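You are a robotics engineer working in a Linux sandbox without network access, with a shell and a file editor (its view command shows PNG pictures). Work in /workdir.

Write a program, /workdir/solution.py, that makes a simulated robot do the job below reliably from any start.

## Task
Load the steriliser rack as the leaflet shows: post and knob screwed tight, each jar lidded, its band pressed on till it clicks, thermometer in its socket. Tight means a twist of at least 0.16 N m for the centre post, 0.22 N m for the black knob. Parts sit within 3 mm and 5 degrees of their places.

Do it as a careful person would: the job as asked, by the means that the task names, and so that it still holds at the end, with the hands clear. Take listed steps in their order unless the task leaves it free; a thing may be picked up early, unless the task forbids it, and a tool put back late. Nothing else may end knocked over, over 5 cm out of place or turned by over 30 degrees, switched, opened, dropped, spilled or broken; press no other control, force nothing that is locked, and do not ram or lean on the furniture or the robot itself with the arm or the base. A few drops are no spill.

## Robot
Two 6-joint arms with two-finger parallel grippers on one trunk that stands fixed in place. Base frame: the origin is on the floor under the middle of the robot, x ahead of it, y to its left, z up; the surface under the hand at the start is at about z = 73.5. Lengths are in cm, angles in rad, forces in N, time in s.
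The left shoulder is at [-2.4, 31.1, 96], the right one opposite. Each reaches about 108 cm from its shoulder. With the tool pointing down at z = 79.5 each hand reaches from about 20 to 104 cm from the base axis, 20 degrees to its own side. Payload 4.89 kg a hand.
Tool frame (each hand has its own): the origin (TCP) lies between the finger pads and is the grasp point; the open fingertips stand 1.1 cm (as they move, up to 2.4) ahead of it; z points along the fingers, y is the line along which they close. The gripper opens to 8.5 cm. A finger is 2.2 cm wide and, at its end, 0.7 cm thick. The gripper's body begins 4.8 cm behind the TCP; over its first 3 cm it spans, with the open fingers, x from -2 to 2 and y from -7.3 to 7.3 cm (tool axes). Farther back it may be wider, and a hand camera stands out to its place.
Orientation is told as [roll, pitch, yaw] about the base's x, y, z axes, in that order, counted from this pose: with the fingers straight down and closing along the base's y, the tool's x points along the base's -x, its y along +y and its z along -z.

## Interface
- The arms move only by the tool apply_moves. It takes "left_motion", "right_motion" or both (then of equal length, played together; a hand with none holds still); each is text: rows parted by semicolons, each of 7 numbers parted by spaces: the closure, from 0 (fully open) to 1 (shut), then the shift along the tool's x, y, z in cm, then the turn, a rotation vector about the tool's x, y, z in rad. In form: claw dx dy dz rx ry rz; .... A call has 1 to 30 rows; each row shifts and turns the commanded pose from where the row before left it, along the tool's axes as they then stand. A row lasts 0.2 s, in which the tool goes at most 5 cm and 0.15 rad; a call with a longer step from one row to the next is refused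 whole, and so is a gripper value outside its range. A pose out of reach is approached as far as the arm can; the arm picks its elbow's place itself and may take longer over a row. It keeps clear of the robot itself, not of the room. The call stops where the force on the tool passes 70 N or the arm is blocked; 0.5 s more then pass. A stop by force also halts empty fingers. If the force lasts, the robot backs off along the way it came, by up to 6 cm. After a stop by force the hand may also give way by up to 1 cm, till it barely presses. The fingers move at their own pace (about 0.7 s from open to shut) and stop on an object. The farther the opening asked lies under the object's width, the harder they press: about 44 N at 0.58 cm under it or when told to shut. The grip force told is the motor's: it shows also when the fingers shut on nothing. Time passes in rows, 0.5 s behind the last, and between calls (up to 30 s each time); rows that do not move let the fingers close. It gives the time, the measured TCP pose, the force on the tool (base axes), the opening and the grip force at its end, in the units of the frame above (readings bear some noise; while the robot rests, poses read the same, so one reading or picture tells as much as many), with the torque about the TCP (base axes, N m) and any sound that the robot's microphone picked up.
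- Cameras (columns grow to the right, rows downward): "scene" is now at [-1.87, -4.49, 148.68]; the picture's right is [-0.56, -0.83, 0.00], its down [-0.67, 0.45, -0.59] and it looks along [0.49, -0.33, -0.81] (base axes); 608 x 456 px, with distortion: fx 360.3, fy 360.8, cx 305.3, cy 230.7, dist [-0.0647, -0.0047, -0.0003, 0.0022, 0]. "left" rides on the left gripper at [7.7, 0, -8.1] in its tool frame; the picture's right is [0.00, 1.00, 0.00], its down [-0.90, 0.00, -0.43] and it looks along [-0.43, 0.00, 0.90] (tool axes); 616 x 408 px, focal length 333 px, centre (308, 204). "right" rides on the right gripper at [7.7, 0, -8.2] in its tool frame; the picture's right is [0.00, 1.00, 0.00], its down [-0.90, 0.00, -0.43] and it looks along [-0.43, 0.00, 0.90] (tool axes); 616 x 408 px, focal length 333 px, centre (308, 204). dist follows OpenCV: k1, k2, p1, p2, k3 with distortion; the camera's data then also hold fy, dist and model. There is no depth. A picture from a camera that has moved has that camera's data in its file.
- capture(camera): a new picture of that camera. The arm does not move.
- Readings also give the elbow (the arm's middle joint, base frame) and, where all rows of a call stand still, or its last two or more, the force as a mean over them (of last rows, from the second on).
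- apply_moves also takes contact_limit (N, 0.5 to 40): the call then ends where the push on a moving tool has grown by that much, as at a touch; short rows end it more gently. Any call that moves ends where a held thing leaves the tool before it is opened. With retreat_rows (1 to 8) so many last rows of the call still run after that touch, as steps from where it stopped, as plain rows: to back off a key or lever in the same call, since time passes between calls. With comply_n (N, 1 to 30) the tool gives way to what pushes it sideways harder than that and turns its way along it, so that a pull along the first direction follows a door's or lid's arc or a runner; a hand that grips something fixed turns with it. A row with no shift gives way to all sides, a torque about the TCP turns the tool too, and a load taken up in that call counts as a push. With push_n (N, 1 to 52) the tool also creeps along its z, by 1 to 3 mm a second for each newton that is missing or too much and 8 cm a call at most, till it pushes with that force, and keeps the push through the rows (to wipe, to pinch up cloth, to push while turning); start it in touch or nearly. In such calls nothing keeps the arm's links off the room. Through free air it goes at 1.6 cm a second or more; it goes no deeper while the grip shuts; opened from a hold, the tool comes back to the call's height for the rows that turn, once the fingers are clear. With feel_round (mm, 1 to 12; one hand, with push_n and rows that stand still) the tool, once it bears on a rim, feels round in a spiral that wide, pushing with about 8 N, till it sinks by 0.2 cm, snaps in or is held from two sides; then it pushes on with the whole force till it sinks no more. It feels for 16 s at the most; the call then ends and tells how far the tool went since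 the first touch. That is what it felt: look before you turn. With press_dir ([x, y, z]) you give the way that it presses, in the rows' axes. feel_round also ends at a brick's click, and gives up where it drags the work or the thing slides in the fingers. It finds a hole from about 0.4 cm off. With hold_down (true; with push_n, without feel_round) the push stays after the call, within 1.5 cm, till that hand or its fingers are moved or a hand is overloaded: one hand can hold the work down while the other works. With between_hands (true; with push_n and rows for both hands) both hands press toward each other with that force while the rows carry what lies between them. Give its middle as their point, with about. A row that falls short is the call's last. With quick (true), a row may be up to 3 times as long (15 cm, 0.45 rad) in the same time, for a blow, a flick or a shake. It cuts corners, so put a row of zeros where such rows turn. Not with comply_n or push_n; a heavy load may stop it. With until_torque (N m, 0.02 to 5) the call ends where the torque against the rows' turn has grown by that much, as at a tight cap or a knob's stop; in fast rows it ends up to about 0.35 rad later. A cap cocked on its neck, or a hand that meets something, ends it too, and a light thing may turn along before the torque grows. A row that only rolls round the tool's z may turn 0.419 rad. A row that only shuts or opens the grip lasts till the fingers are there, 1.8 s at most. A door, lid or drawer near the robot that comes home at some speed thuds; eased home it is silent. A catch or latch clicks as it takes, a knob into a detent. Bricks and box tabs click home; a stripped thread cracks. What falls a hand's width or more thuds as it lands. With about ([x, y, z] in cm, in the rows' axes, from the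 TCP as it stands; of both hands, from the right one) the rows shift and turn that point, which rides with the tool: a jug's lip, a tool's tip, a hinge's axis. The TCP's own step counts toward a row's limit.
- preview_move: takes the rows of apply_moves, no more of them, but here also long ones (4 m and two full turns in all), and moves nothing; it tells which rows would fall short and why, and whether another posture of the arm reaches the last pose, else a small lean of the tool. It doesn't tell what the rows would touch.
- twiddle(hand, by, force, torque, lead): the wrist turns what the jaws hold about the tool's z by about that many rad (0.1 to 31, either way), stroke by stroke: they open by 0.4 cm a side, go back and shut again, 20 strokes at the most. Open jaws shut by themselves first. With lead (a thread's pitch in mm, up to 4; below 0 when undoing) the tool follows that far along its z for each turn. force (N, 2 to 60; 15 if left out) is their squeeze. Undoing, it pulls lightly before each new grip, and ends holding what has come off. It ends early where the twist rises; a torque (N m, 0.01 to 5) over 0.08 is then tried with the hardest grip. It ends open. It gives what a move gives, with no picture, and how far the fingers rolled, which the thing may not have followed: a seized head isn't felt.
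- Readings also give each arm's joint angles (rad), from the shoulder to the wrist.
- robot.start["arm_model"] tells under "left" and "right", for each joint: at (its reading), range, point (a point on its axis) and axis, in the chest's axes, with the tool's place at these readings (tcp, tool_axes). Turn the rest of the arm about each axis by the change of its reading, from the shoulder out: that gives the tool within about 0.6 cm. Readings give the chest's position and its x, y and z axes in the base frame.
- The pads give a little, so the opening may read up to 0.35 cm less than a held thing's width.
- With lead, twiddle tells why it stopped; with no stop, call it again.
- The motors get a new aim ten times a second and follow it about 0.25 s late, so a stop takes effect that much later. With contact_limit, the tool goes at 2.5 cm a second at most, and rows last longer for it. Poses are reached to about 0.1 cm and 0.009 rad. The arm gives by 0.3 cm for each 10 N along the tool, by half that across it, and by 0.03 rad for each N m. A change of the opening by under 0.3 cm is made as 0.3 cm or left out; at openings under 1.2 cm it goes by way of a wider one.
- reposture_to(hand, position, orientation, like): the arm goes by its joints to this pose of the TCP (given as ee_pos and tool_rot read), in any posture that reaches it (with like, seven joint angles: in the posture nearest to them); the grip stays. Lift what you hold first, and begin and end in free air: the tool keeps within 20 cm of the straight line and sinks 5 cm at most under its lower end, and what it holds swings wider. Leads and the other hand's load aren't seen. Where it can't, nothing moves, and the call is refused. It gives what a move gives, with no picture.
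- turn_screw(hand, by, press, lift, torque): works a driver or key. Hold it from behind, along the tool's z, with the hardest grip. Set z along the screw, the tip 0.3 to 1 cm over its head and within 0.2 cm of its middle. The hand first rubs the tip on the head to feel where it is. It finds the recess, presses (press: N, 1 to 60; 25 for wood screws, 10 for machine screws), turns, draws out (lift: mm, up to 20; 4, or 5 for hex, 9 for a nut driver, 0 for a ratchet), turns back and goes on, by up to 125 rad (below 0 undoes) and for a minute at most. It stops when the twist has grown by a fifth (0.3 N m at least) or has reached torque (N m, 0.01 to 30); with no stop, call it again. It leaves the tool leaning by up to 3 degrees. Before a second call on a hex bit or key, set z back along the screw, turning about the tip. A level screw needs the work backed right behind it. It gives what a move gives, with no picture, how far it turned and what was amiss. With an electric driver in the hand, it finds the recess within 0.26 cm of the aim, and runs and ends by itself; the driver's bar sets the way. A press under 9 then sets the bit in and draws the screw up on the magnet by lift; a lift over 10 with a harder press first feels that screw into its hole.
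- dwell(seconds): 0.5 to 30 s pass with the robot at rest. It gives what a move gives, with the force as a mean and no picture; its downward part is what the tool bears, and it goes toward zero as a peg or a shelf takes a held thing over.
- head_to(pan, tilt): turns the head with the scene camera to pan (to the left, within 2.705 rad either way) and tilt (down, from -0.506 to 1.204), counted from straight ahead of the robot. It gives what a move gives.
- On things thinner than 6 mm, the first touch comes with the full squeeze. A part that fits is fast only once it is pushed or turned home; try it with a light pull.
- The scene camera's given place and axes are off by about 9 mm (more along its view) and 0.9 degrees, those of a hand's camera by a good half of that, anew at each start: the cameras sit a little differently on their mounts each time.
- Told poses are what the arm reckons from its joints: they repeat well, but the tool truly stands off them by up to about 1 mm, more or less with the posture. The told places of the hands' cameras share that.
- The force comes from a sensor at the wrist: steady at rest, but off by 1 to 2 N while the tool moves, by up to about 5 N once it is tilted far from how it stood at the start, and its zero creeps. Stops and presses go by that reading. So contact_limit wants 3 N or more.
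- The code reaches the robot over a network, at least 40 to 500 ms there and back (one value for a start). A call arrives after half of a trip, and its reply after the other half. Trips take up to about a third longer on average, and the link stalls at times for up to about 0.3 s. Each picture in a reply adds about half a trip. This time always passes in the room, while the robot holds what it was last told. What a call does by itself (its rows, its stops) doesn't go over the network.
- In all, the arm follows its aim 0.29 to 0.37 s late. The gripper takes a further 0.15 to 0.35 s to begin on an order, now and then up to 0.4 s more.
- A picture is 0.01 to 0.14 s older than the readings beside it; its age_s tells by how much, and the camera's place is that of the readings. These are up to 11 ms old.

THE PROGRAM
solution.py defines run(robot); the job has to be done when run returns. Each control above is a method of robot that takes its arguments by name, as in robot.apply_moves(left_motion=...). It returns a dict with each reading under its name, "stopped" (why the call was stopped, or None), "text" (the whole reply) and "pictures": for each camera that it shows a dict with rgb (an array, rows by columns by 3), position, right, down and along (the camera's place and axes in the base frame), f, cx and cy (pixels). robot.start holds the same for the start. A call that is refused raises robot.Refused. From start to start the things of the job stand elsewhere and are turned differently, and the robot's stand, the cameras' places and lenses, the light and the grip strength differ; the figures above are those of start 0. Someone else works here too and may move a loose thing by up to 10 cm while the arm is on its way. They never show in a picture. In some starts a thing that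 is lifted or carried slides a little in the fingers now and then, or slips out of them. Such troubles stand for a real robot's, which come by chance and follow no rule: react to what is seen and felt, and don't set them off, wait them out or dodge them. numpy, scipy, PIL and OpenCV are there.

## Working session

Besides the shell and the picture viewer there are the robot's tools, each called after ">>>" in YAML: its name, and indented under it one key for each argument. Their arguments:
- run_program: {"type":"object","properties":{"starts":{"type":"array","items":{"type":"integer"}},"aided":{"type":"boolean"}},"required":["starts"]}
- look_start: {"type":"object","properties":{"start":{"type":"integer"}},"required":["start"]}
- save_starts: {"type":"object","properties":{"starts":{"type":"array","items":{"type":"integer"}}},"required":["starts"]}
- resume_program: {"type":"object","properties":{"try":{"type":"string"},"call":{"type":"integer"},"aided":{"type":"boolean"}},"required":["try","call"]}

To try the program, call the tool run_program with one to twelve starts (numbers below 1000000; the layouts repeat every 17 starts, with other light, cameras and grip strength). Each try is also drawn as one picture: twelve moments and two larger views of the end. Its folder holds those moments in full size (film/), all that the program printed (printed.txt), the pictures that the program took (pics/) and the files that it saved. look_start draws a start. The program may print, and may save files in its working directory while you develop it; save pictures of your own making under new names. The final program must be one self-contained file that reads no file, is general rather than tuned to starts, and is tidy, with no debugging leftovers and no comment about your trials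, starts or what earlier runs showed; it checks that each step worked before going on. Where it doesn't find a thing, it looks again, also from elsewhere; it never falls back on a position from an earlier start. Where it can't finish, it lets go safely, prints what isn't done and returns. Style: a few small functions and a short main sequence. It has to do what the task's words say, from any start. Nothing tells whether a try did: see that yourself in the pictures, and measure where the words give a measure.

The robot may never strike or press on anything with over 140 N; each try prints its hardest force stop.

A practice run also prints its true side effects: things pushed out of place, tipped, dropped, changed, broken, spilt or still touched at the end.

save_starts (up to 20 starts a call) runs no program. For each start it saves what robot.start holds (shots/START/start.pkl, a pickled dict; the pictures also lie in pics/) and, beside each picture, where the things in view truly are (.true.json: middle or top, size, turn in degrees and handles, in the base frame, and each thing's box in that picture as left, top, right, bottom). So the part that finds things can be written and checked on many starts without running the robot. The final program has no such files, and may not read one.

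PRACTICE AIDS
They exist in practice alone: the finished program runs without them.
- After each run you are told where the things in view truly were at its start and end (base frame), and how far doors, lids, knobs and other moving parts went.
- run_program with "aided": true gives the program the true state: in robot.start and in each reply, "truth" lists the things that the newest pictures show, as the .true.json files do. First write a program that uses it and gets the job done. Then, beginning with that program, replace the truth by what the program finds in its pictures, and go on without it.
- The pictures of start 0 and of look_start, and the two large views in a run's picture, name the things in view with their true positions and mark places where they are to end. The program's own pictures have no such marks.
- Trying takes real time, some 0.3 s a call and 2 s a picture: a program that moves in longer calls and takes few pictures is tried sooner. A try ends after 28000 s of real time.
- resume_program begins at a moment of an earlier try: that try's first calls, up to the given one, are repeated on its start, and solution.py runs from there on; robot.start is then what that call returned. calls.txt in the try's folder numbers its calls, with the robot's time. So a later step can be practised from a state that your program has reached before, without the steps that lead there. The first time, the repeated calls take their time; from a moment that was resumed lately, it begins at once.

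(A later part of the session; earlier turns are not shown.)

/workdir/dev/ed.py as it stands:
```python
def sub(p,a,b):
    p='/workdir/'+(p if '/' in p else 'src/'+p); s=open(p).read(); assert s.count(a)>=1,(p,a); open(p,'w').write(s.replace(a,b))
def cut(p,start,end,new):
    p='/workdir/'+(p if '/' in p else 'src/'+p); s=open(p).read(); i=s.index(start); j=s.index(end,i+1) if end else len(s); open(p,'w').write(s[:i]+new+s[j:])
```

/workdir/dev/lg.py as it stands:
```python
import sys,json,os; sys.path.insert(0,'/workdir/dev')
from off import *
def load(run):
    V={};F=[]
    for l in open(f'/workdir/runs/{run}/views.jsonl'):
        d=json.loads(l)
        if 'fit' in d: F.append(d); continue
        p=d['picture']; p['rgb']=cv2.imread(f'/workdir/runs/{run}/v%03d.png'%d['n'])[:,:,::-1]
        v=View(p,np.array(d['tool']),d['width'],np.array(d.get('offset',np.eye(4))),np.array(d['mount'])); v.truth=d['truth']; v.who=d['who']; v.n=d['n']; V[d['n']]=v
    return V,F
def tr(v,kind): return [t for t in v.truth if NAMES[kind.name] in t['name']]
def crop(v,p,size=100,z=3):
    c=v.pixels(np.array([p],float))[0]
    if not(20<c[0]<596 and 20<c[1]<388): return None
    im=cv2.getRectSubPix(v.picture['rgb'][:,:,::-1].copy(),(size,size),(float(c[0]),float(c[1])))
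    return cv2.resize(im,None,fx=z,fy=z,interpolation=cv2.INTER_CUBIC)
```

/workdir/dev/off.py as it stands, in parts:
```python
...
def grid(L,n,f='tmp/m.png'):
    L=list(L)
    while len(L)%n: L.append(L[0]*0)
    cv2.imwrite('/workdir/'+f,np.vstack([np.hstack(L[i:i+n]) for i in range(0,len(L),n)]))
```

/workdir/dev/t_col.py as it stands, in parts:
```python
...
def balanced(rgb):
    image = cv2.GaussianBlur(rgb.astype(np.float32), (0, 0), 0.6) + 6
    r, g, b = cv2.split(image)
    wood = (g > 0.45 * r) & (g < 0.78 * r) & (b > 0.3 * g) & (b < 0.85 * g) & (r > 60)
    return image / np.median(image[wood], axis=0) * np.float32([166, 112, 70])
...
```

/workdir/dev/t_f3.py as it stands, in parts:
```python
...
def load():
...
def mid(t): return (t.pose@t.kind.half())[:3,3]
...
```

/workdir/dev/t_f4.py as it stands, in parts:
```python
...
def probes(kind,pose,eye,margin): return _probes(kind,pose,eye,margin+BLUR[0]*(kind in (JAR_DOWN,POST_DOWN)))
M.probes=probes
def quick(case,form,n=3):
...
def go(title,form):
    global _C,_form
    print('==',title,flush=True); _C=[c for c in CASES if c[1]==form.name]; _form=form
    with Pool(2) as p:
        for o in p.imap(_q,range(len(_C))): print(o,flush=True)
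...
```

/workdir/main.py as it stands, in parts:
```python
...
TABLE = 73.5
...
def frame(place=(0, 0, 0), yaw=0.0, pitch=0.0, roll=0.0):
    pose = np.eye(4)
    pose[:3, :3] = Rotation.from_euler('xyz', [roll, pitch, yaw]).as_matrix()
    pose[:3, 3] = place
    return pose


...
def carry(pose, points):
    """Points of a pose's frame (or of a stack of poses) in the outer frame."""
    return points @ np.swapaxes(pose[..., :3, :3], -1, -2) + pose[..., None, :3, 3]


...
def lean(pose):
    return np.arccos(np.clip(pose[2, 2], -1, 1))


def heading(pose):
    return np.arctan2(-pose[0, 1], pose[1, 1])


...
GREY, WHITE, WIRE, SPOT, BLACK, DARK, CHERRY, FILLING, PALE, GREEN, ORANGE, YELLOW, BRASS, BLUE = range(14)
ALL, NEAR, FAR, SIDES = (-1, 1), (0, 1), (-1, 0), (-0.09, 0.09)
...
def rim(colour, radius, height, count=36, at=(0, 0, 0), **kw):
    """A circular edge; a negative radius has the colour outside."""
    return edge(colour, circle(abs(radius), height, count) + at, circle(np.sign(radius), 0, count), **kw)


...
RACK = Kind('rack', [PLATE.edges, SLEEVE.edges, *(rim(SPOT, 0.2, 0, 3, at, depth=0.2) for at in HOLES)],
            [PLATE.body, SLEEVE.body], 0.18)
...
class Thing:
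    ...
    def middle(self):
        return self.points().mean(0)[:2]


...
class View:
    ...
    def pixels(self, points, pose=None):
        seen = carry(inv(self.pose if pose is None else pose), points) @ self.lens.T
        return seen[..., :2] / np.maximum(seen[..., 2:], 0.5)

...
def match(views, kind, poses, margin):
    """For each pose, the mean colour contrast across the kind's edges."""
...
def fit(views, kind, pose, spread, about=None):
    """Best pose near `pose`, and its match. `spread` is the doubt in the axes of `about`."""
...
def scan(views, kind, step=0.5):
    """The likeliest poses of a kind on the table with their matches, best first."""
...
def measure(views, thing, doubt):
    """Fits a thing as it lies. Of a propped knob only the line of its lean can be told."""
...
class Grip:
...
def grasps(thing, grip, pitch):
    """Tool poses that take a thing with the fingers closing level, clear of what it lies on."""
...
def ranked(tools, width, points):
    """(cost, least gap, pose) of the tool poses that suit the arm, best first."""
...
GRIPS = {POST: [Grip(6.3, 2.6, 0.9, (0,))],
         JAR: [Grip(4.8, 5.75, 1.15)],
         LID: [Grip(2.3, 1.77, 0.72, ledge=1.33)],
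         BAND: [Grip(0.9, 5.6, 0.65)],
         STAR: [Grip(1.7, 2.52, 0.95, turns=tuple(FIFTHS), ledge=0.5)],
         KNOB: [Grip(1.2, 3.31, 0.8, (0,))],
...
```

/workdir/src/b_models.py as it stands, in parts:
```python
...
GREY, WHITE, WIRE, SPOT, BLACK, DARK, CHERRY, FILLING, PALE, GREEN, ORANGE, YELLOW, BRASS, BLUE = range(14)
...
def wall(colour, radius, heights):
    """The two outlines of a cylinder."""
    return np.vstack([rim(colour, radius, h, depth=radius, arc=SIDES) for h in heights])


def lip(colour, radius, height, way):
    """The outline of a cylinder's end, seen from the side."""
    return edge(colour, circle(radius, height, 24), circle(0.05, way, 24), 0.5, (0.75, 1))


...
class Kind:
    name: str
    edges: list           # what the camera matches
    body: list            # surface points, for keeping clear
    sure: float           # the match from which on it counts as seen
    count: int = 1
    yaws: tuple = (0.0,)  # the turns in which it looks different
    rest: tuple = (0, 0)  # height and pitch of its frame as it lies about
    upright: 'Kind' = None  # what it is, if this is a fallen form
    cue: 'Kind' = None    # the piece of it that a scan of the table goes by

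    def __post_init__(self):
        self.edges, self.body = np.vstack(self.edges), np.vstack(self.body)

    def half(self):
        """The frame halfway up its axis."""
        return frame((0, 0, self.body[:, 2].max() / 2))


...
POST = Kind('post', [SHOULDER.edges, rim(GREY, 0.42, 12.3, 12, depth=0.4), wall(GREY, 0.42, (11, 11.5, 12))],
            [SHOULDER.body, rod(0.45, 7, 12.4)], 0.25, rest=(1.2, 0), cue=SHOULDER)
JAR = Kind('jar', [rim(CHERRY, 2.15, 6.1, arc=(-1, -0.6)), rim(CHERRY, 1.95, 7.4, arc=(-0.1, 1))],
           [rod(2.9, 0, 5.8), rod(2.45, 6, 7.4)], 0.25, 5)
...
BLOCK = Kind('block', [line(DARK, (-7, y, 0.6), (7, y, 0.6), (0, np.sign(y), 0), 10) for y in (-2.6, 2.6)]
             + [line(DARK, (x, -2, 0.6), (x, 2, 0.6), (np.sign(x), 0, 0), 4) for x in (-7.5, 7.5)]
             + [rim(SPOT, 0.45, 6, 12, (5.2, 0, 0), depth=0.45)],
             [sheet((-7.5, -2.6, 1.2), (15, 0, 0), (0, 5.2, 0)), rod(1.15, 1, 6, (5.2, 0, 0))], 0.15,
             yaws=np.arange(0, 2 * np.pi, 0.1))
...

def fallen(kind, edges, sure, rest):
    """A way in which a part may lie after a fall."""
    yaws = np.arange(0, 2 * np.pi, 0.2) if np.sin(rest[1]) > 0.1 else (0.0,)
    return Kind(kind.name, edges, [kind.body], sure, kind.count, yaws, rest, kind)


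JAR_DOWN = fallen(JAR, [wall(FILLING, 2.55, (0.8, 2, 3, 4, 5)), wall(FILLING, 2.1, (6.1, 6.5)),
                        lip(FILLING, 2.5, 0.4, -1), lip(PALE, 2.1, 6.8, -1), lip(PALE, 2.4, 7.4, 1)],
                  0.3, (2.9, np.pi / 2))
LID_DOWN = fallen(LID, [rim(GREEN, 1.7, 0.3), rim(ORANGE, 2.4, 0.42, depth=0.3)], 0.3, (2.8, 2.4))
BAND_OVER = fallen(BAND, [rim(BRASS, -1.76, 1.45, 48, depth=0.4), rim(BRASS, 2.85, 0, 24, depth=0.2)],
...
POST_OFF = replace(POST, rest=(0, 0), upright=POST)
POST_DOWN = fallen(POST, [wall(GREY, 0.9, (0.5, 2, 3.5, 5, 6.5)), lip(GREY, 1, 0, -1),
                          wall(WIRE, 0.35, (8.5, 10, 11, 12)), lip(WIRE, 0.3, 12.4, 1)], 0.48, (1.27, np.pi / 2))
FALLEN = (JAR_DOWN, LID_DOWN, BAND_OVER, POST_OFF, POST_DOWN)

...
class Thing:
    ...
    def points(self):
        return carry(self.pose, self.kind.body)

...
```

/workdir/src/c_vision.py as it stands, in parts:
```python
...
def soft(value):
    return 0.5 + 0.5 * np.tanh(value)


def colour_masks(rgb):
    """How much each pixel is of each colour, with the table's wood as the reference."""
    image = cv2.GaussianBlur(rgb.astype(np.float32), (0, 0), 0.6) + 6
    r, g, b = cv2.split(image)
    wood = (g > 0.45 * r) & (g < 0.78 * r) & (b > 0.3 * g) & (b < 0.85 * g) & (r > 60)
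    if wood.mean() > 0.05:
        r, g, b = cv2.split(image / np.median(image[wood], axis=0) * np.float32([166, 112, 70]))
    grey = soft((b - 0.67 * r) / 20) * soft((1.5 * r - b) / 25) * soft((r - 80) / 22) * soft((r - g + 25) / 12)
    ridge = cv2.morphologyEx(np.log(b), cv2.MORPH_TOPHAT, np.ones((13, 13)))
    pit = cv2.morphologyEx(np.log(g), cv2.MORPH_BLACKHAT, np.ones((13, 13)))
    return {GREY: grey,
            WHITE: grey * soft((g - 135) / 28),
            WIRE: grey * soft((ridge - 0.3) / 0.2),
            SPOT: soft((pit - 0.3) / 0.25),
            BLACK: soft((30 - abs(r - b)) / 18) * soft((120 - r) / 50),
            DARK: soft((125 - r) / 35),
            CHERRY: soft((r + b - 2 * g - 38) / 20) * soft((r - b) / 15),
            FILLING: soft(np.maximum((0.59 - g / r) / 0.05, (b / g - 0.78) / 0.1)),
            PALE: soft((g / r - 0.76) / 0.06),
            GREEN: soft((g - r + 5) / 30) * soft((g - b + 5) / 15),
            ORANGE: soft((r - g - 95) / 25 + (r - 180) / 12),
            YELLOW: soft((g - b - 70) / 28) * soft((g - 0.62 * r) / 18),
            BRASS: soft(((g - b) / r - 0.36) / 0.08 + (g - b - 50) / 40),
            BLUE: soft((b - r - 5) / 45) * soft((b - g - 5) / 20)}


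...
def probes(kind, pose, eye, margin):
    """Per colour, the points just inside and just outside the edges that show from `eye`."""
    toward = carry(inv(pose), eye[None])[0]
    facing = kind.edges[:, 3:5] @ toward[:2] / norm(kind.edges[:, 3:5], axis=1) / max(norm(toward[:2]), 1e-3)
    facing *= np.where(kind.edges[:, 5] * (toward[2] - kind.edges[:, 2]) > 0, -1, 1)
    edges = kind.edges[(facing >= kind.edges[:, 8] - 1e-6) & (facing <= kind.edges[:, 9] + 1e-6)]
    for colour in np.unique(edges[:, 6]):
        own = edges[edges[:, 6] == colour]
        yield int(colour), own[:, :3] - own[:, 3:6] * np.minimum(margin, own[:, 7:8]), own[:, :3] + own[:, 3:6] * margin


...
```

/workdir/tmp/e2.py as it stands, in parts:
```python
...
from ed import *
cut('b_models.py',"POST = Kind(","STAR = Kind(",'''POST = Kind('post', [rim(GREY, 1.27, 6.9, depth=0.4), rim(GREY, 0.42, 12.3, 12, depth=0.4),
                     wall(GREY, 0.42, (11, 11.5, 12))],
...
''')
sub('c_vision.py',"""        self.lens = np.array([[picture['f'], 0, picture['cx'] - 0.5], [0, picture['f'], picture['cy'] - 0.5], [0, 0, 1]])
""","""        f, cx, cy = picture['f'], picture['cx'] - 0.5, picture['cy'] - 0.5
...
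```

View /workdir/tmp/m.png

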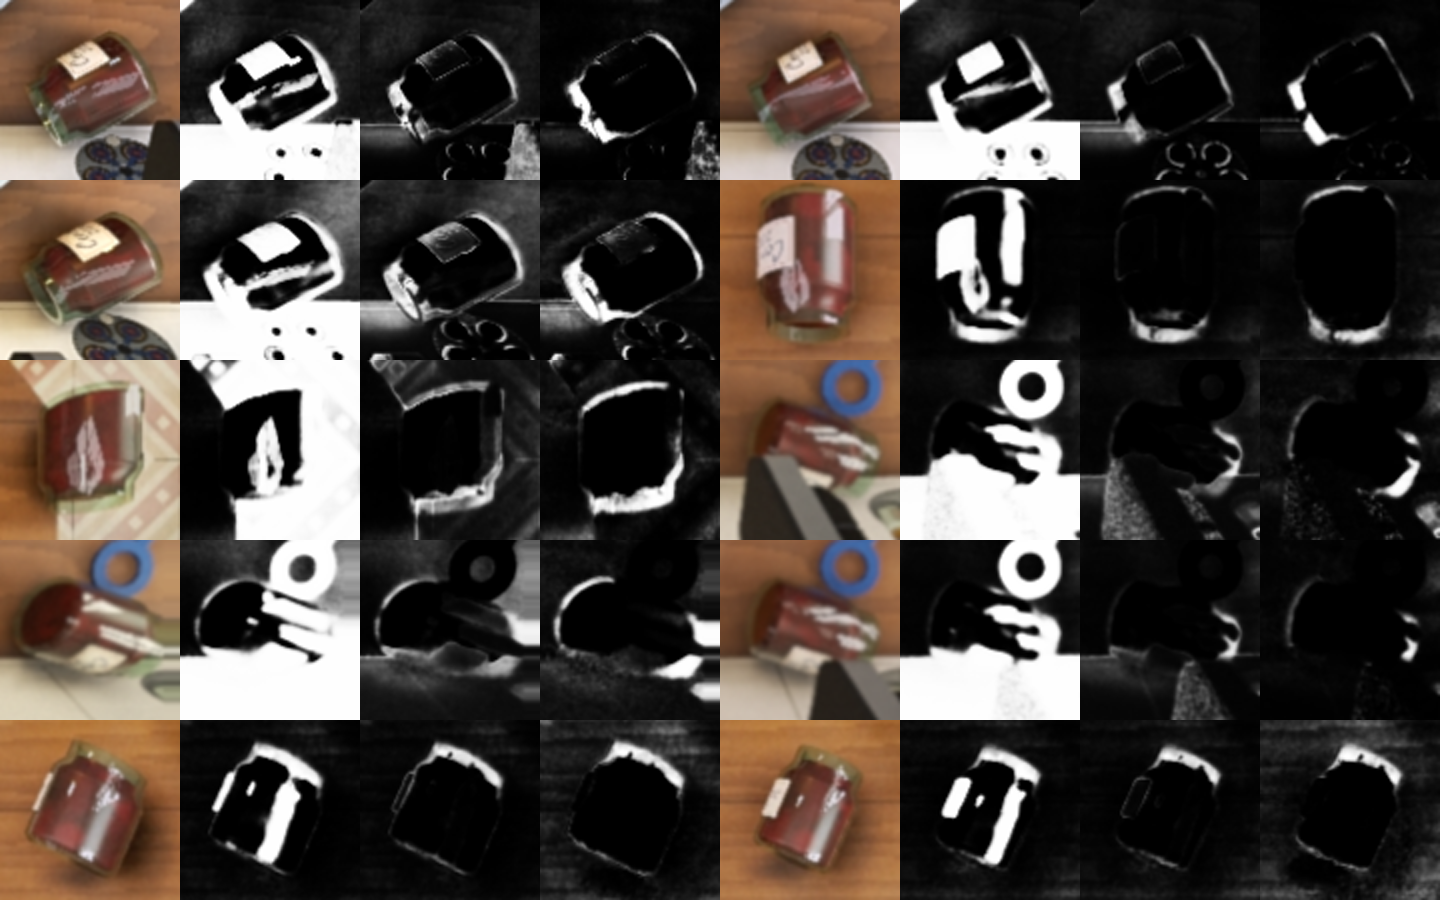

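```bash
cd /workdir && python - <<'E'
import sys; sys.path.insert(0,'dev')
from ed import *
sub('c_vision.py',"""            FILLING: soft(np.maximum((0.59 - g / r) / 0.05, (b / g - 0.78) / 0.1)),
            PALE: soft((g / r - 0.76) / 0.06),""","""            FILLING: np.maximum(soft((0.55 - g / r) / 0.05), soft((b / g - 0.8) / 0.08) / 2),
            GLASS: soft((g / r - 0.72 - 1.2 * np.maximum(abs(b / g - 0.54) - 0.08, 0)) / 0.06),""")
sub('b_models.py','PALE','GLASS')
sub('b_models.py',"""    cue: 'Kind' = None    # the piece of it that a scan of the table goes by
""","""    cue: 'Kind' = None    # the piece of it that a scan of the table goes by
    blur: float = 0       # how unsharp its edges look
""")
sub('b_models.py',"def fallen(kind, edges, sure, rest):","def fallen(kind, edges, sure, rest, blur=0):")
sub('b_models.py',"kind.count, yaws, rest, kind)","kind.count, yaws, rest, kind, blur=blur)")
sub('b_models.py',"0.3, (2.9, np.pi / 2))","0.3, (2.9, np.pi / 2), 0.2)")
cut('b_models.py',"POST_DOWN = ","FALLEN =","""POST_DOWN = fallen(POST, [wall(GREY, 1.05, (0.5, 2, 3.5, 5, 6.5)), lip(GREY, 1.1, 0, -1),
                          wall(WIRE, 0.35, (8.5, 9.5, 10.5, 11.2, 12)), lip(WIRE, 0.3, 12.4, 1)],
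                   0.6, (1.27, np.pi / 2), 0.2)
""")
sub('c_vision.py',"""    toward = carry(inv(pose), eye[None])[0]
""","""    toward, margin = carry(inv(pose), eye[None])[0], margin + kind.blur
""")
E
python dev/mk.py && cd dev && sed -i 's/^M.probes=probes//' t_f4.py && cat > t_tmp.py <<'E'
from t_f4 import *
_m=M.colour_masks
M.colour_masks=lambda rgb:{k:v for k,v in _m(rgb).items() if k in (FILLING,GLASS,GREY,WIRE)}
go('jar glass',JAR_DOWN)
JAR_DOWN.edges=np.vstack([wall(FILLING, 2.55, np.linspace(0.8,5,7)), wall(FILLING, 2.1, (6.1, 6.5)),lip(FILLING, 2.5, 0.4, -1), lip(GLASS, 2.1, 6.8, -1), lip(GLASS, 2.4, 7.4, 1)])
JAR_DOWN.blur=0.15
go('jar glass 7 blur .15',JAR_DOWN)
POST_DOWN.edges=np.vstack([wall(WIRE, 1.0, (0.5, 2, 3.5, 5, 6.5)), lip(GREY, 1.1, 0, -1), wall(WIRE, 0.35, (8.5, 9.5, 10.5, 11.2, 12)), lip(WIRE, 0.3, 12.4, 1)])
go('post all wire',POST_DOWN)
E
time python t_tmp.py
```

```text
== jar glass
start129       r0 0.47 err [ 0.1 -0.1  0. ]  yaw -1.02 lean  90 | 0.17 [ 43. -41.  76.]
start129       r0 0.40 err [ 0.  -0.1  0. ]  yaw -1.08 lean  90 | 0.32 [ 82. -40.  76.]
start129       r0 0.49 err [ 0.  -0.1  0. ]  yaw -1.02 lean  90 | 0.40 [ 84. -38.  78.]
start18:64     r- 0.48 err [ 0.1 -0.1  0. ]  yaw  0.04 lean  90 | 
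start25:66     r- 0.50 err [ 0.2 -0.1  0. ]  yaw  0.05 lean  90 | 
start25:214    r1 0.66 err [ 0.2 -0.1  0. ]  yaw -0.02 lean  90 | 0.30 [ 47. -93.  76.]
start25:234    r0 0.56 err [ 0.2 -0.1  0. ]  yaw  0.07 lean  90 | 0.26 [ 44. -64.  76.]
start23:97     r0 0.43 err [0.1 0.1 0. ]     yaw  0.94 lean  90 | 
start23:211    r0 0.46 err [0.1 0.1 0. ]     yaw  1.28 lean  90 | 0.21 [ 33. -88.  76.]
start23:236    r0 0.45 err [0.  0.2 0. ]     yaw  1.26 lean  90 | 0.20 [ 76. -13.  76.]
start23:259    r0 0.45 err [0.1 0.2 0. ]     yaw  1.27 lean  90 | 0.17 [ 54. -89.  76.]
start3:145     r0 0.48 err [-0. -0.  0.]     yaw  2.75 lean  90 | 0.21 [ 65. -52.  76.]
start3:242     r0 0.55 err [0.1 0.1 0. ]     yaw  2.76 lean  90 | 0.19 [ 29. -77.  76.]
start3:265     r0 0.43 err [0. 0. 0.]        yaw  2.81 lean  90 | 0.23 [ 27. -73.  76.]
== jar glass 7 blur .15
start129       r0 0.42 err [ 0.1 -0.1  0. ]  yaw -1.01 lean  90 | 0.18 [ 74. -79.  76.]
start129       r0 0.38 err [-0.  -0.1  0. ]  yaw -1.07 lean  90 | 0.28 [ 82. -40.  76.]
start129       r0 0.43 err [-0.1 -0.2  0. ]  yaw -1.06 lean  90 | 0.28 [ 83. -39.  76.]
start18:64     r- 0.43 err [ 0.1 -0.1  0. ]  yaw  0.02 lean  90 | 
start25:66     r- 0.49 err [ 0.2 -0.   0. ]  yaw  0.03 lean  90 | 
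start25:214    r1 0.64 err [ 0.2 -0.   0. ]  yaw -0.01 lean  90 | 0.33 [ 47. -93.  79.]
start25:234    r0 0.55 err [ 0.2 -0.1  0. ]  yaw  0.04 lean  90 | 0.16 [ 31. -63.  76.]
start23:97     r0 0.38 err [0.1 0.1 0. ]     yaw  1.23 lean  90 | 
start23:211    r0 0.42 err [-0.   0.2  0. ]  yaw  1.31 lean  90 | 0.17 [ 33. -88.  76.]
start23:236    r0 0.43 err [0.  0.2 0. ]     yaw  1.26 lean  90 | 0.18 [ 76. -13.  76.]
start23:259    r0 0.41 err [0.1 0.2 0. ]     yaw  1.25 lean  90 | 0.14 [ 54. -89.  76.]
start3:145     r0 0.46 err [-0.  0.  0.]     yaw  2.73 lean  90 | 0.17 [ 40. -53.  76.]
start3:242     r0 0.54 err [0.1 0.1 0. ]     yaw  2.76 lean  90 | 0.15 [ 29. -76.  76.]
start3:265     r0 0.42 err [-0.  0.  0.]     yaw  2.80 lean  90 | 0.11 [ 58. -14.  76.]
== post all wire
start131       r0 0.86 err [0.  0.3 0.8]     yaw  1.01 lean 109P| 0.37 [72. -2. 75.]
start131       r0 0.77 err [-0.   0.3  0.9]  yaw  1.01 lean 110P| 0.41 [72. -4. 75.]
start131       r0 0.79 err [0.1 0.2 0.9]     yaw  1.02 lean 110P| 0.47 [71. -3. 75.]
start31:190    r- 0.82 err [ 0.1 -0.  -0. ]  yaw  0.82 lean  90 | 
start31:241    r0 0.88 err [ 0. -0. -0.]     yaw  0.81 lean  90 | 0.40 [73. -7. 75.]
start31:261    r0 0.88 err [0.2 0.  0.6]     yaw  0.83 lean  94P| 0.51 [ 62. -39.  75.]
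real	2m40.303s
user	4m55.240s
sys	0m0.966s
```

```bash
cd /workdir && python - <<'E'
import sys; sys.path.insert(0,'dev')
from ed import *
cut('b_models.py',"JAR_DOWN = ","LID_DOWN =","""JAR_DOWN = fallen(JAR, [wall(FILLING, 2.55, np.linspace(0.8, 5, 7)), wall(FILLING, 2.1, (6.1, 6.5)),
                        lip(FILLING, 2.5, 0.4, -1), lip(GLASS, 2.1, 6.8, -1), lip(GLASS, 2.4, 7.4, 1)],
                  0.3, (2.9, np.pi / 2), 0.15)
""")
sub('b_models.py',"[wall(GREY, 1.05, (0.5, 2, 3.5, 5, 6.5))","[wall(WIRE, 1, (0.5, 2, 3.5, 5, 6.5))")
E
python dev/mk.py && ls runs/037_start131 runs/037_start129 | head -30 && cd dev && cat > t_tmp.py <<'E'
from t_f3 import *
C=load()
for tag,k in (('start129',0),('start23:211',0),('start131',0)):
    _,name,c,vs,sc=[c for c in C if c[0]==tag][k]
    form=JAR_DOWN if name=='jar' else POST_DOWN
    th,s=measure(vs,Thing(form,frame(c,0,np.pi/2)@inv(form.half())),0.6)
    print(tag,mid(th).round(1),round(heading(th.pose),2),[t.pose[:2,3].round(1) for t in sc.fixed])
    if name=='post':
        turns=np.array([frame((x,y,TABLE),yaw) for x in np.arange(50,75,.5) for y in np.arange(-75,-45,.5) for yaw in BLOCK.yaws[::2]])
        sc_=np.concatenate([match(vs,BLOCK,turns[i:i+3000],0.25) for i in range(0,len(turns),3000)]); b=turns[sc_.argmax()]; print('block',b[:2,3],heading(b),sc_.max()); sc.fixed.append(Thing(BLOCK,b))
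    pts=sc.points()
    G=[Grip(h,5.75,r,turns=(0,np.pi)) for h in (4.2,2.8,1.4) for r in (.7,.3)]+[Grip(3.7,7.2,.7,turns=(np.pi/2,-np.pi/2)),Grip(6.8,4.8,.7,turns=(0,np.pi))] if name=='jar' else [Grip(h,2.6,r,turns=(0,np.pi)) for h in (5.5,3.5,1.5) for r in (1.5,.7)]
    for g in GRIPS[form]+G:
        print(' ',g.height,g.width,g.reach,[(p,[(round(o[0],2),round(o[1],2)) for o in ranked(grasps(th,g,p),g.opening,pts)[:1]]) for p in g.pitches])
E
python t_tmp.py | sed 's/np.float[0-9]*//g'
```

```text
runs/037_start129:
calls.txt
film
film.png
pics
printed.txt
solution.py

runs/037_start131:
calls.txt
film
film.png
pics
printed.txt
solution.py
start129 [ 78.6 -34.2  76.4] -1.01 [array([ 81., -70.]), array([ 81.5, -22. ])]
  4.2 5.75 1.15 [(0.95, [((273.66), (-4.14))])]
  4.2 5.75 0.7 [(0, [((8.97), (-0.6))]), (0.3, [((1.84), (0.18))]), (-0.3, [((1.78), (0.18))])]
  4.2 5.75 0.3 [(0, [((8.4), (-0.6))]), (0.3, [((1.28), (0.46))]), (-0.3, [((1.22), (0.46))])]
  2.8 5.75 0.7 [(0, [((2.68), (0.02))]), (0.3, [((0.7), (0.63))]), (-0.3, [((0.66), (0.63))])]
  2.8 5.75 0.3 [(0, [((2.2), (0.02))]), (0.3, [((0.5), (0.9))]), (-0.3, [((0.47), (0.9))])]
  1.4 5.75 0.7 [(0, [((0.55), (0.64))]), (0.3, [((0.34), (1.3))]), (-0.3, [((0.31), (1.3))])]
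  1.4 5.75 0.3 [(0, [((0.48), (0.64))]), (0.3, [((0.3), (1.48))]), (-0.3, [((0.27), (1.48))])]
  3.7 7.2 0.7 [(0, [((2.65), (-0.33))]), (0.3, [((0.8), (0.35))]), (-0.3, [((0.32), (1.1))])]
  6.8 4.8 0.7 [(0, [((130.25), (-1.59))]), (0.3, [((15.61), (-0.61))]), (-0.3, [((15.13), (-0.61))])]
start23:211 [ 74.  -19.9  76.4] 1.31 [array([ 77., -70.]), array([ 77. , -21.5])]
  4.2 5.75 1.15 [(0.95, [((159.87), (-3.65))])]
  4.2 5.75 0.7 [(0, [((5.58), (-0.41))]), (0.3, [((3.58), (-0.11))]), (-0.3, [((3.57), (-0.11))])]
  4.2 5.75 0.3 [(0, [((5.07), (-0.41))]), (0.3, [((2.55), (0.01))]), (-0.3, [((2.53), (0.01))])]
  2.8 5.75 0.7 [(0, [((3.19), (-0.11))]), (0.3, [((2.07), (0.19))]), (-0.3, [((2.06), (0.19))])]
  2.8 5.75 0.3 [(0, [((2.51), (-0.11))]), (0.3, [((1.37), (0.32))]), (-0.3, [((1.35), (0.32))])]
  1.4 5.75 0.7 [(0, [((1.82), (0.19))]), (0.3, [((1.15), (0.49))]), (-0.3, [((1.13), (0.49))])]
  1.4 5.75 0.3 [(0, [((1.27), (0.19))]), (0.3, [((0.75), (0.68))]), (-0.3, [((0.73), (0.68))])]
  3.7 7.2 0.7 [(0, [((0.35), (0.46))]), (0.3, [((1.58), (-0.11))]), (-0.3, [((0.2), (2.09))])]
  6.8 4.8 0.7 [(0, [((18.11), (-1.0))]), (0.3, [((6.14), (-0.41))]), (-0.3, [((6.12), (-0.41))])]
start131 [ 65.8 -59.7  75.8] 1.01 [array([ 71., -65.]), array([ 71.5, -16.5])]
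block [ 63.5 -72. ] -1.4831853071795857 0.3303497885353863
  5.5 2.6 0.9 [(0.95, [((131.82), (-3.45))])]
  5.5 2.6 1.5 [(0, [((0.06), (2.01))]), (0.3, [((0.23), (2.11))]), (-0.3, [((0.35), (0.87))])]
  5.5 2.6 0.7 [(0, [((0.06), (2.01))]), (0.3, [((0.23), (2.35))]), (-0.3, [((0.25), (1.56))])]
  3.5 2.6 1.5 [(0, [((0.25), (0.74))]), (0.3, [((0.35), (0.98))]), (-0.3, [((0.38), (0.98))])]
  3.5 2.6 0.7 [(0, [((0.08), (1.45))]), (0.3, [((0.27), (1.28))]), (-0.3, [((0.28), (1.28))])]
  1.5 2.6 1.5 [(0, [((0.12), (1.23))]), (0.3, [((0.34), (0.98))]), (-0.3, [((0.35), (0.98))])]
  1.5 2.6 0.7 [(0, [((0.06), (2.03))]), (0.3, [((0.24), (1.76))]), (-0.3, [((0.25), (1.76))])]
```

```bash
cd /workdir && ls runs | sed 's/_.*//' | sort | uniq -c | tr '\n' ' '; echo; head -c 900 runs/037_start131/calls.txt; echo; for d in runs/01[678]_* runs/02[2347]_* runs/03[67]_*; do p=$(grep -v '^calls' $d/printed.txt | grep -v 'rack is loaded' | sort | uniq -c | awk '{$1=$1};1' | tr '\n' ';' | cut -c1-230); [ -n "$p" ] && echo "${d#runs/}: $p"; done
```

```text
      1 002       1 003       1 004       1 005       2 006      12 007       3 008       1 009       1 010       1 011       1 012       1 013       1 014       1 015       2 016       8 017      12 018       4 019       6 020       6 021      12 022      12 023      12 024       6 025       3 026      12 027       2 028       1 029       1 030       1 031       1 032       1 033       1 034       1 035       6 036      12 037 
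1 3.6 s apply_moves
2 3.9 s preview_move
3 6.0 s apply_moves
4 6.3 s capture
5 6.7 s preview_move
6 9.6 s apply_moves
7 9.8 s capture
8 10.2 s preview_move
9 13.2 s apply_moves
10 13.5 s capture
11 13.9 s preview_move
12 14.2 s preview_move
13 16.3 s apply_moves
14 16.6 s capture
15 17.0 s preview_move
16 20.8 s apply_moves
17 21.0 s capture
18 21.5 s preview_move
19 21.8 s preview_move
20 22.0 s preview_move
21 25.0 s apply_moves
22 25.2 s capture
23 29.1 s apply_moves
24 29.4 s capture
25 31.9 s apply_moves
26 32.2 s capture
27 35.6 s apply_moves
28 35.9 s capture
29 37.9 s apply_moves
30 38.2 s capture
31 41.2 s apply_moves
32 41.5 s capture
33 43.1 s apply_moves
34 43.3 s capture
35 73.7 s preview_move
36 77.4 s apply_moves
37 77.7 s capture
38 78.1 s preview_move
39 81.3 s apply_moves
40 81.6 s capture
41 82.0 s preview_move
42 84.2 s apply_moves
43 84.5 s capture
44 85.2 s preview_
016_start1: 1 UNCONFIRMED thermometer 0.1737710026933289;1 post: it is not to be seen;1 touch -0.24306263323508404;1 touch 0.006937366764915964;2 touch band -0.040737615136634986;1 touch band -0.0507376151366401;2 touch band -0.06073761513663
016_start4: 1 UNCONFIRMED thermometer 0.04221566196750192;1 jar: it is not where it was;1 touch -0.05485467627694618;1 touch -0.2348546762769388;1 touch band -0.11252965817848803;1 touch band -0.12252965817849315;2 touch band -0.1325296581784
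017_start0: 1 Not done: the knob is not in its place.;1 jar: it is not where it was;1 jar: it slipped;4 knob: it does not go in;1 knob: it is not where it was;1 touch -0.060721710638887316;2 touch band -0.06216339253617775;1 touch band -0.072
017_start10: 1 UNCONFIRMED thermometer 0.03783830851316452;1 touch -0.04419542839750079;1 touch 0.015804571602501483;1 touch band -0.025637110294780996;3 touch band -0.03563711029478611;1 touch band -0.05563711029478213;1 wiggle [0.02 0.62 0.0
017_start12: 1 UNCONFIRMED thermometer 0.3082064884464915;1 touch -0.002554612536087575;1 touch -0.04255461253609383;1 touch band -0.05399629443337517;3 touch band -0.06399629443338029;1 touch band -0.07399629443337119;1 wiggle [-0.01 -0.03 0.
017_start15: 1 UNCONFIRMED thermometer 0.10351436138153076;1 touch -0.019756083917044975;1 touch -0.07975608391703304;3 touch band -0.07119776581431836;1 touch band -0.08119776581432347;1 touch band -0.09119776581432859;1 wiggle [-0.05 0.21 -0
017_start16: 1 UNCONFIRMED thermometer 0.04144161194562912;1 jar: it is not where it was;1 touch -0.04664370514731786;1 touch -0.09664370514731502;1 touch band -0.08808538704460034;1 touch band -0.09808538704460545;3 touch band -0.108085387044
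017_start2: 1 UNCONFIRMED thermometer 0.23761070171991985;1 touch -0.04598019305103662;1 touch 0.004019806948946325;1 touch band -0.03742187494832194;1 touch band -0.04742187494832706;2 touch band -0.057421874948317964;1 touch band -0.0674218
017_start3: 1 Not done: the jar is not in its place.;5 jar: it is not to be seen;2 jar: it slipped;1 touch -0.09630955593262058;
017_start5: 1 UNCONFIRMED thermometer 0.08648014281477247;2 lid: it does not go in;1 lid: the fingers missed it;1 star: it slipped;1 touch -0.06759689506142763;1 touch -0.10759689506143388;1 touch band -0.08903857695871409;2 touch band -0.099
018_start0: 1 lid: the fingers missed it;
018_start12: 1 lid: the fingers missed it;
018_start18: 1 Not done: the band is not in its place.;2 band: it does not go in;4 band: it is not to be seen;1 band: it is not where it was;1 band: it slipped;
018_start23: 1 Not done: the jar is not in its place.;6 jar: it is not to be seen;1 jar: it slipped;
018_start24: 1 Not done: the jar is not in its place.;4 jar: it does not go in;1 jar: it is not in its place;1 jar: it slipped;
018_start25: 1 star: the fingers missed it;
018_start26: 1 Not done: the jar is not in its place.;4 jar: it does not go in;1 jar: it is not in its place;1 jar: it is not where it was;
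018_start28: 1 jar: the fingers missed it;
018_start3: 1 jar: it is not where it was;
018_start5: 1 band: the fingers missed it;
022_start36: 1 knob: it is not to be seen;
022_start38: 1 jar: it slipped;
022_start42: 1 band: the fingers missed it;
022_start44: 1 star: the fingers missed it;1 thermometer: it is not where it was;
022_start47: 1 jar: it slipped;1 star: it slipped;
022_start48: 1 Not done: the star is not in its place.;1 star: it is not in its place;7 star: it is not to be seen;
022_start50: 1 Not done: the star is not in its place.;1 star: it is not in its place;7 star: it is not to be seen;
023_start52: 1 Not done: the post is not in its place.;4 post: it is not to be seen;3 post: it is not where it was;1 post: it slipped;
023_start54: 1 jar: it is not where it was;1 star: it slipped;
023_start55: 1 jar: it slipped;1 lid: it slipped;
023_start56: 1 lid: the fingers missed it;
023_start61: 1 band: the fingers missed it;
023_start65: 1 lid: it slipped;
023_start66: 1 jar: it is not where it was;
024_start102: 1 Not done: the post is not in its place. Still to be loaded: star, jar, lid, band, post, knob, thermometer.;2 post: it is not to be seen;5 post: it is not where it was;1 post: it slipped;
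024_start103: 1 band: the fingers missed it;
024_start105: 2 jar: it slipped;
024_start108: 1 lid: it slipped;
024_start109: 1 lid: the fingers missed it;
024_start111: 1 thermometer: it slipped;
027_start112: 1 star: it slipped;2 thermometer: it is not where it was;1 thermometer: it slipped;2 thermometer: the fingers missed it;
027_start113: 1 jar: it slipped;
027_start114: 1 knob: there is no way to take it;
027_start115: 1 post: it is not to be seen;
027_start118: 1 jar: it is not where it was;
027_start119: 1 jar: it is not where it was;
027_start120: 1 band: it slipped;1 star: it slipped;
027_start121: 1 jar: it is not where it was;
027_start122: 1 jar: it is not where it was;
027_start123: 1 band: the fingers missed it;
036_start112: 1 jar: the fingers missed it;1 post: it is not to be seen;1 post: it slipped;1 thermometer: it slipped;
036_start12: 1 band: the fingers missed it;
036_start29: 3 band: it slipped;1 jar: it slipped;
036_start3: 1 lid: it slipped;
037_start124: 2 jar: it slipped;
037_start126: 1 band: it slipped;1 jar: it slipped;1 lid: it slipped;1 lid: the fingers missed it;
037_start127: 1 jar: it is not where it was;
037_start129: 1 Not done: the jar is not in its place. Still to be loaded: star, jar, lid, band, knob, thermometer.;8 jar: it is not to be seen;1 jar: it slipped;
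037_start130: 2 knob: the fingers met something;1 thermometer: it slipped;
037_start131: 1 Not done: the post is not in its place. Still to be loaded: star, jar, lid, band, post, knob, thermometer.;5 post: it is not to be seen;2 post: it is not where it was;1 post: it slipped;
037_start132: 1 Not done: the post is not in its place. Still to be loaded: star, jar, lid, band, post, knob, thermometer.;7 post: it is not to be seen;1 post: it is not where it was;
037_start135: 1 jar: it is not where it was;
```

```bash
cd /workdir/dev && grep -n -A3 "MISHAP it slipped\|slipped over" ../runs/023_start52/log.txt ../runs/025_start4/log.txt | cut -c1-250 | head; cat > t_tmp.py <<'E'
import lg
from off import *
L=[]
for run in ('023_start52','025_start4'):
    V,F=lg.load(run); ns=sorted(V)
    last=[V[n] for n in ns[-14:]]
    r=[t for v in V.values() for t in lg.tr(v,RACK)][0]['centre']
    print(run,r,[ (t['centre'],t['tilt']) for v in last for t in lg.tr(v,POST)][:1])
    p=np.array([r[0],r[1],76.])
    from un import crop
    vs=sorted(last,key=lambda v:norm(v.pixels(p[None])[0]-[308,170]))[:2]
    for v in vs: L+=[crop(v,p,170,2),crop(v,p,170,2,WIRE),crop(v,p,170,2,SPOT),crop(v,p,170,2,WHITE)]
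grid(L,4)
E
python t_tmp.py
```

```text
../runs/023_start52/log.txt:42:!! MISHAP it slipped
../runs/023_start52/log.txt-43-62 holds<let_go<persist<persist  [67.96 -44.79 97.15] [-0.00 -0.00 -0.30] F [-0 0 0] w 1.92 0 t115/233
../runs/023_start52/log.txt-44-63 open<release<let_go<persist  [67.96 -44.79 97.15] [-0.00 -0.00 -0.30] F [0 -0 0] w 3.19 0 t117/234
../runs/023_start52/log.txt-45-64 move<withdraw<let_go<persist  [67.91 -44.80 102.94] [-0.00 -0.00 -0.30] F [-0 0 -0] w 3.19 0 t118/235
023_start52 [67.9, -44.9, 76.3] [([67.1, -37.8, 77.5], 76)]
025_start4 [53.6, -41.0, 76.3] [([56.5, -33.5, 76.7], 98)]
```

View /workdir/tmp/m.png

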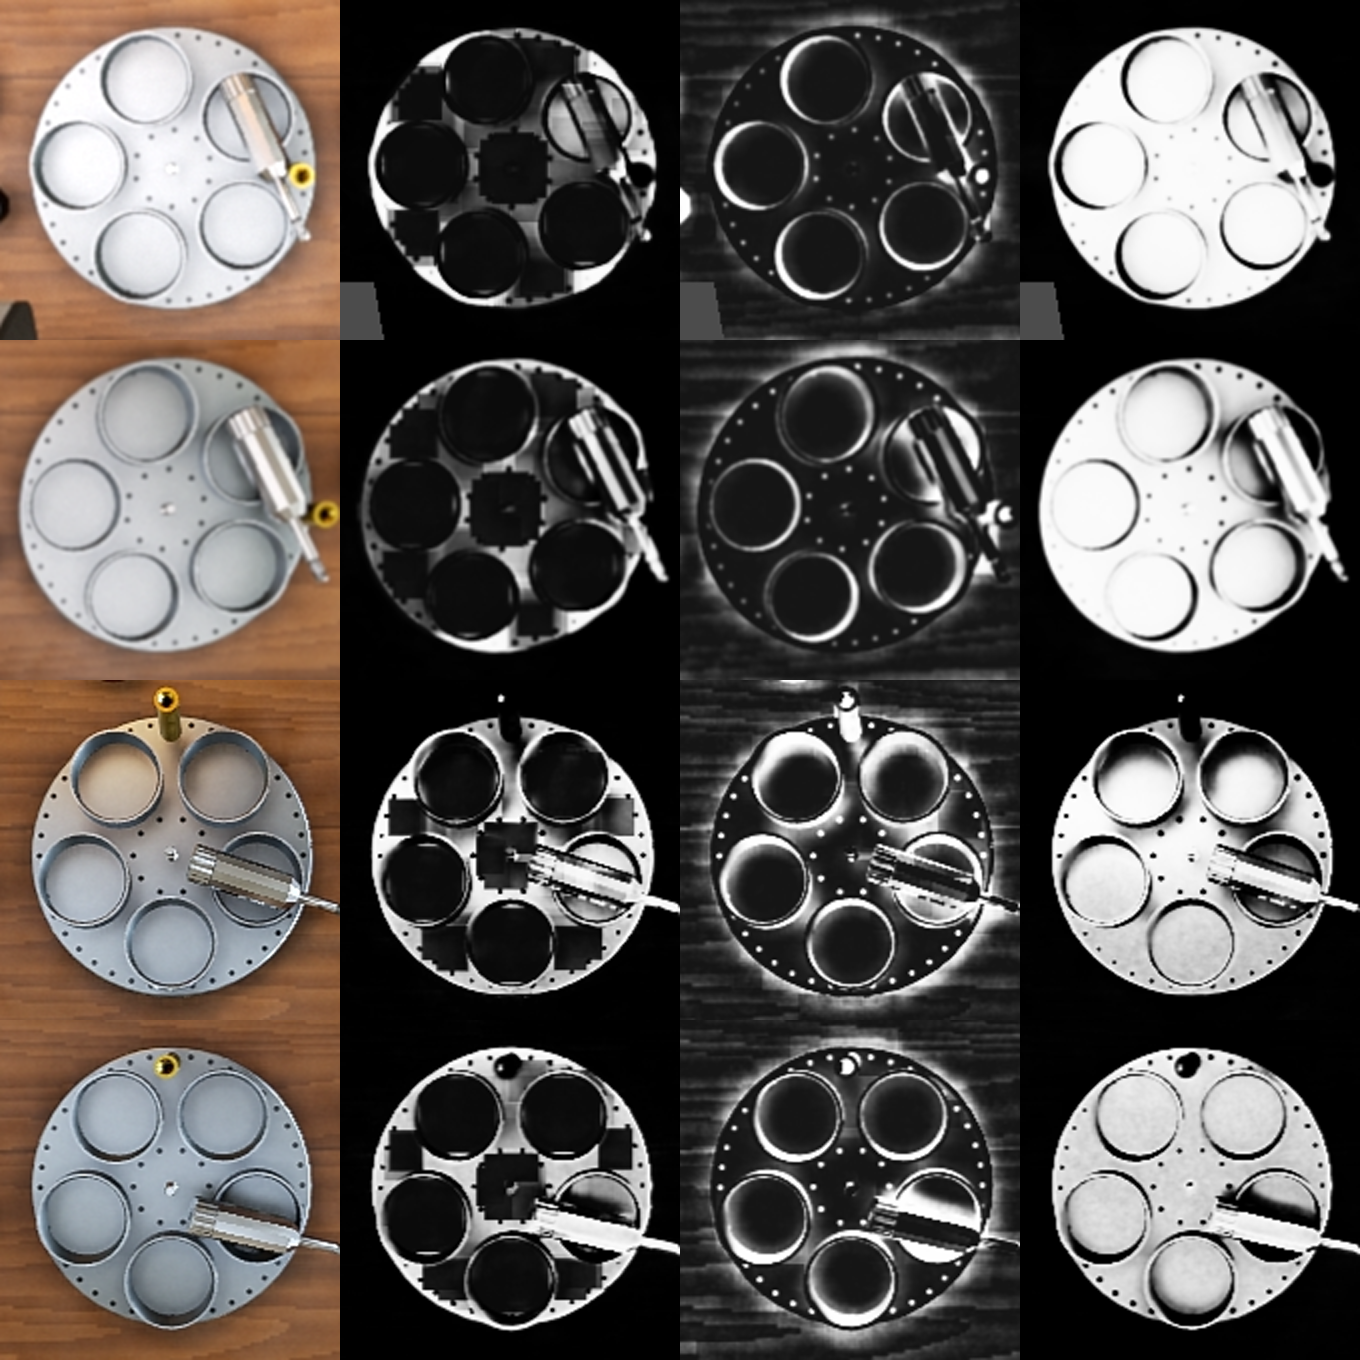

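```bash
cd /workdir/dev && cat > t_rk.py <<'E'
import lg
from off import *
from un import crop
from t_col import balanced
cv2.setNumThreads(1)
WARM=20
_m=M.colour_masks
def cm(rgb):
    m=_m(rgb); r,g,b=cv2.split(balanced(rgb)); m[WARM]=m[GREY]*soft((r-b+2)/10); return m
M.colour_masks=cm
def groups(run):
    V,F=lg.load(run); ns=[n for n in sorted(V) if 'table_views' in V[n].who]
    G=[[V[n] for n in ns[i:i+6]] for i in range(0,len(ns),6)]
    r=[t for v in V.values() for t in lg.tr(v,RACK)][0]['centre']
    c=[t['centre'] for v in G[-1] for t in lg.tr(v,POST)][0]
    return np.array(r),np.array(c),G
if __name__=='__main__':
  L=[]
  for run in ('023_start52','025_start4'):
    r,c,G=groups(run)
    body=(0.5,2,3.5,5,6.5); shaft=(8.5,9.5,10.5,11.2,12)
    forms={'wire':POST_DOWN.edges,
      'spot':np.vstack([*(rim(SPOT,-1.3,h,depth=1,arc=SIDES) for h in body),wall(WIRE,.35,shaft)]),
      'warm':np.vstack([wall(WARM,1.2,body),lip(WARM,1.2,0,-1),wall(WARM,.35,shaft)]),
      'all':np.vstack([wall(WARM,1.2,body),lip(WARM,1.2,0,-1),*(rim(SPOT,-1.3,h,depth=1,arc=SIDES) for h in body),wall(WIRE,.35,shaft),wall(WIRE,1,body)])}
    for name,e in forms.items():
        k=fallen(POST,[e],.3,(3.6,np.pi/2),0.1)
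        for g in G[:3]:
            P=[Thing(k,p) for p,s in scan(g,k)]; P=[t for t in P if norm(t.middle()-r[:2])<11][:5]
            R=sorted([fit(g,k,t.pose,(.6,.6,.6,.1,.15,0),t.pose@k.half()) for t in P],key=lambda x:-x[1])
            print(run,name,' | '.join('%.2f %s lean %.0f'%(s,((p@k.half())[:3,3]-c).round(1),np.degrees(lean(p))) for p,s in R[:3]),flush=True)
    p=np.array([r[0],r[1],76.])
    for g in G[1:3]:
        for v in sorted(g,key=lambda v:norm(v.pixels(p[None])[0]-[308,170]))[:2]: L+=[crop(v,p,170,2,WARM)]
  grid(L,4)
E
time python t_rk.py
```

```text
023_start52 wire 0.46 [ 9.1 -4.1 -0.6] lean 104 | 0.36 [ 8.9 -5.4 -1.7] lean 96 | 0.30 [ 5.8  1.8 -0.4] lean 121
023_start52 wire 0.38 [ 9.1 -6.2 -1. ] lean 54 | 0.34 [  6.2 -14.7  -2.6] lean 90 | 0.31 [ -1.  -17.4  -1.6] lean 73
023_start52 wire 0.42 [ 0.4 -0.1 -0.3] lean 93 | 0.36 [-2.7 -3.7 -1.4] lean 69 | 0.33 [ 8.  -1.3 -2.9] lean 62
023_start52 spot 0.50 [  9.7 -12.3  -0.3] lean 114 | 0.47 [10.9 -4.9 -3.3] lean 73 | 0.39 [  6.2 -16.   -3.3] lean 86
023_start52 spot 0.46 [ 9.  -5.3 -0.2] lean 115 | 0.44 [ -1.8 -17.8  -2.5] lean 92 | 0.44 [ 9.4 -6.1 -0.8] lean 67
023_start52 spot 0.47 [10.  -6.   1.7] lean 128 | 0.40 [-0.2  0.1 -0.4] lean 92 | 0.38 [-6.1 -3.2 -1.1] lean 78
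023_start52 warm 0.34 [ 9.2 -5.5 -0. ] lean 110 | 0.23 [ 7.2 -0.1 -2.1] lean 77
023_start52 warm 0.37 [ 9.3 -6.5 -1.2] lean 52 | 0.37 [ 0.1 -0.1  0.5] lean 83 | 0.26 [ -6.  -10.9   2.4] lean 30
023_start52 warm 0.26 [ 3.7 -2.8 -1.7] lean 72 | 0.25 [ 0.7  1.2 -1.4] lean 112 | 0.25 [-3.  -1.2 -0.3] lean 72
023_start52 all 0.33 [ 9.3 -5.2 -0.3] lean 117 | 0.26 [ 7.3 -0.  -1.8] lean 73 | 0.26 [ 8.9 -3.1 -1.9] lean 93
023_start52 all 0.33 [ 9.4 -6.6 -1.2] lean 49 | 0.27 [ 8.5 -0.5  0.2] lean 51 | 0.26 [ 0.4 -0.1  0.7] lean 75
023_start52 all 0.30 [ 0.5 -0.1 -0.2] lean 93 | 0.26 [ 9.1 -3.2 -2.7] lean 64 | 0.23 [-2.9 -1.3 -0.6] lean 67
025_start4 wire 
025_start4 wire 0.49 [0.2 0.1 0.8] lean 103 | 0.38 [-0.2  0.2  1.1] lean 80
025_start4 wire 0.53 [0.1 0.2 0.6] lean 105 | 0.39 [-11.   -8.4  -0.2] lean 106 | 0.38 [ 4.1 -1.5 -1.4] lean 102
025_start4 spot 
025_start4 spot 0.42 [-0.2 -0.   0.6] lean 100
025_start4 spot 0.54 [-0.1  0.2  0.2] lean 101 | 0.29 [-9.7 -6.1  1.3] lean 130
025_start4 warm 
025_start4 warm 0.45 [0.1 0.  0. ] lean 98 | 0.27 [-0.7 -4.6  1.9] lean 101
025_start4 warm 0.44 [0.4 0.3 0.7] lean 103 | 0.36 [ 0.8 -0.2 -0.2] lean 76 | 0.26 [-1.  -6.   1.2] lean 90
025_start4 all 
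025_start4 all 0.32 [0.3 0.3 0.6] lean 102 | 0.25 [-0.3 -0.1  1. ] lean 73
025_start4 all 0.39 [0.4 0.2 0.4] lean 106 | 0.24 [-11.8  -9.1  -1. ] lean 112 | 0.16 [-1.3 -4.  -0.2] lean 117
real	2m7.915s
user	2m6.664s
sys	0m0.237s
```

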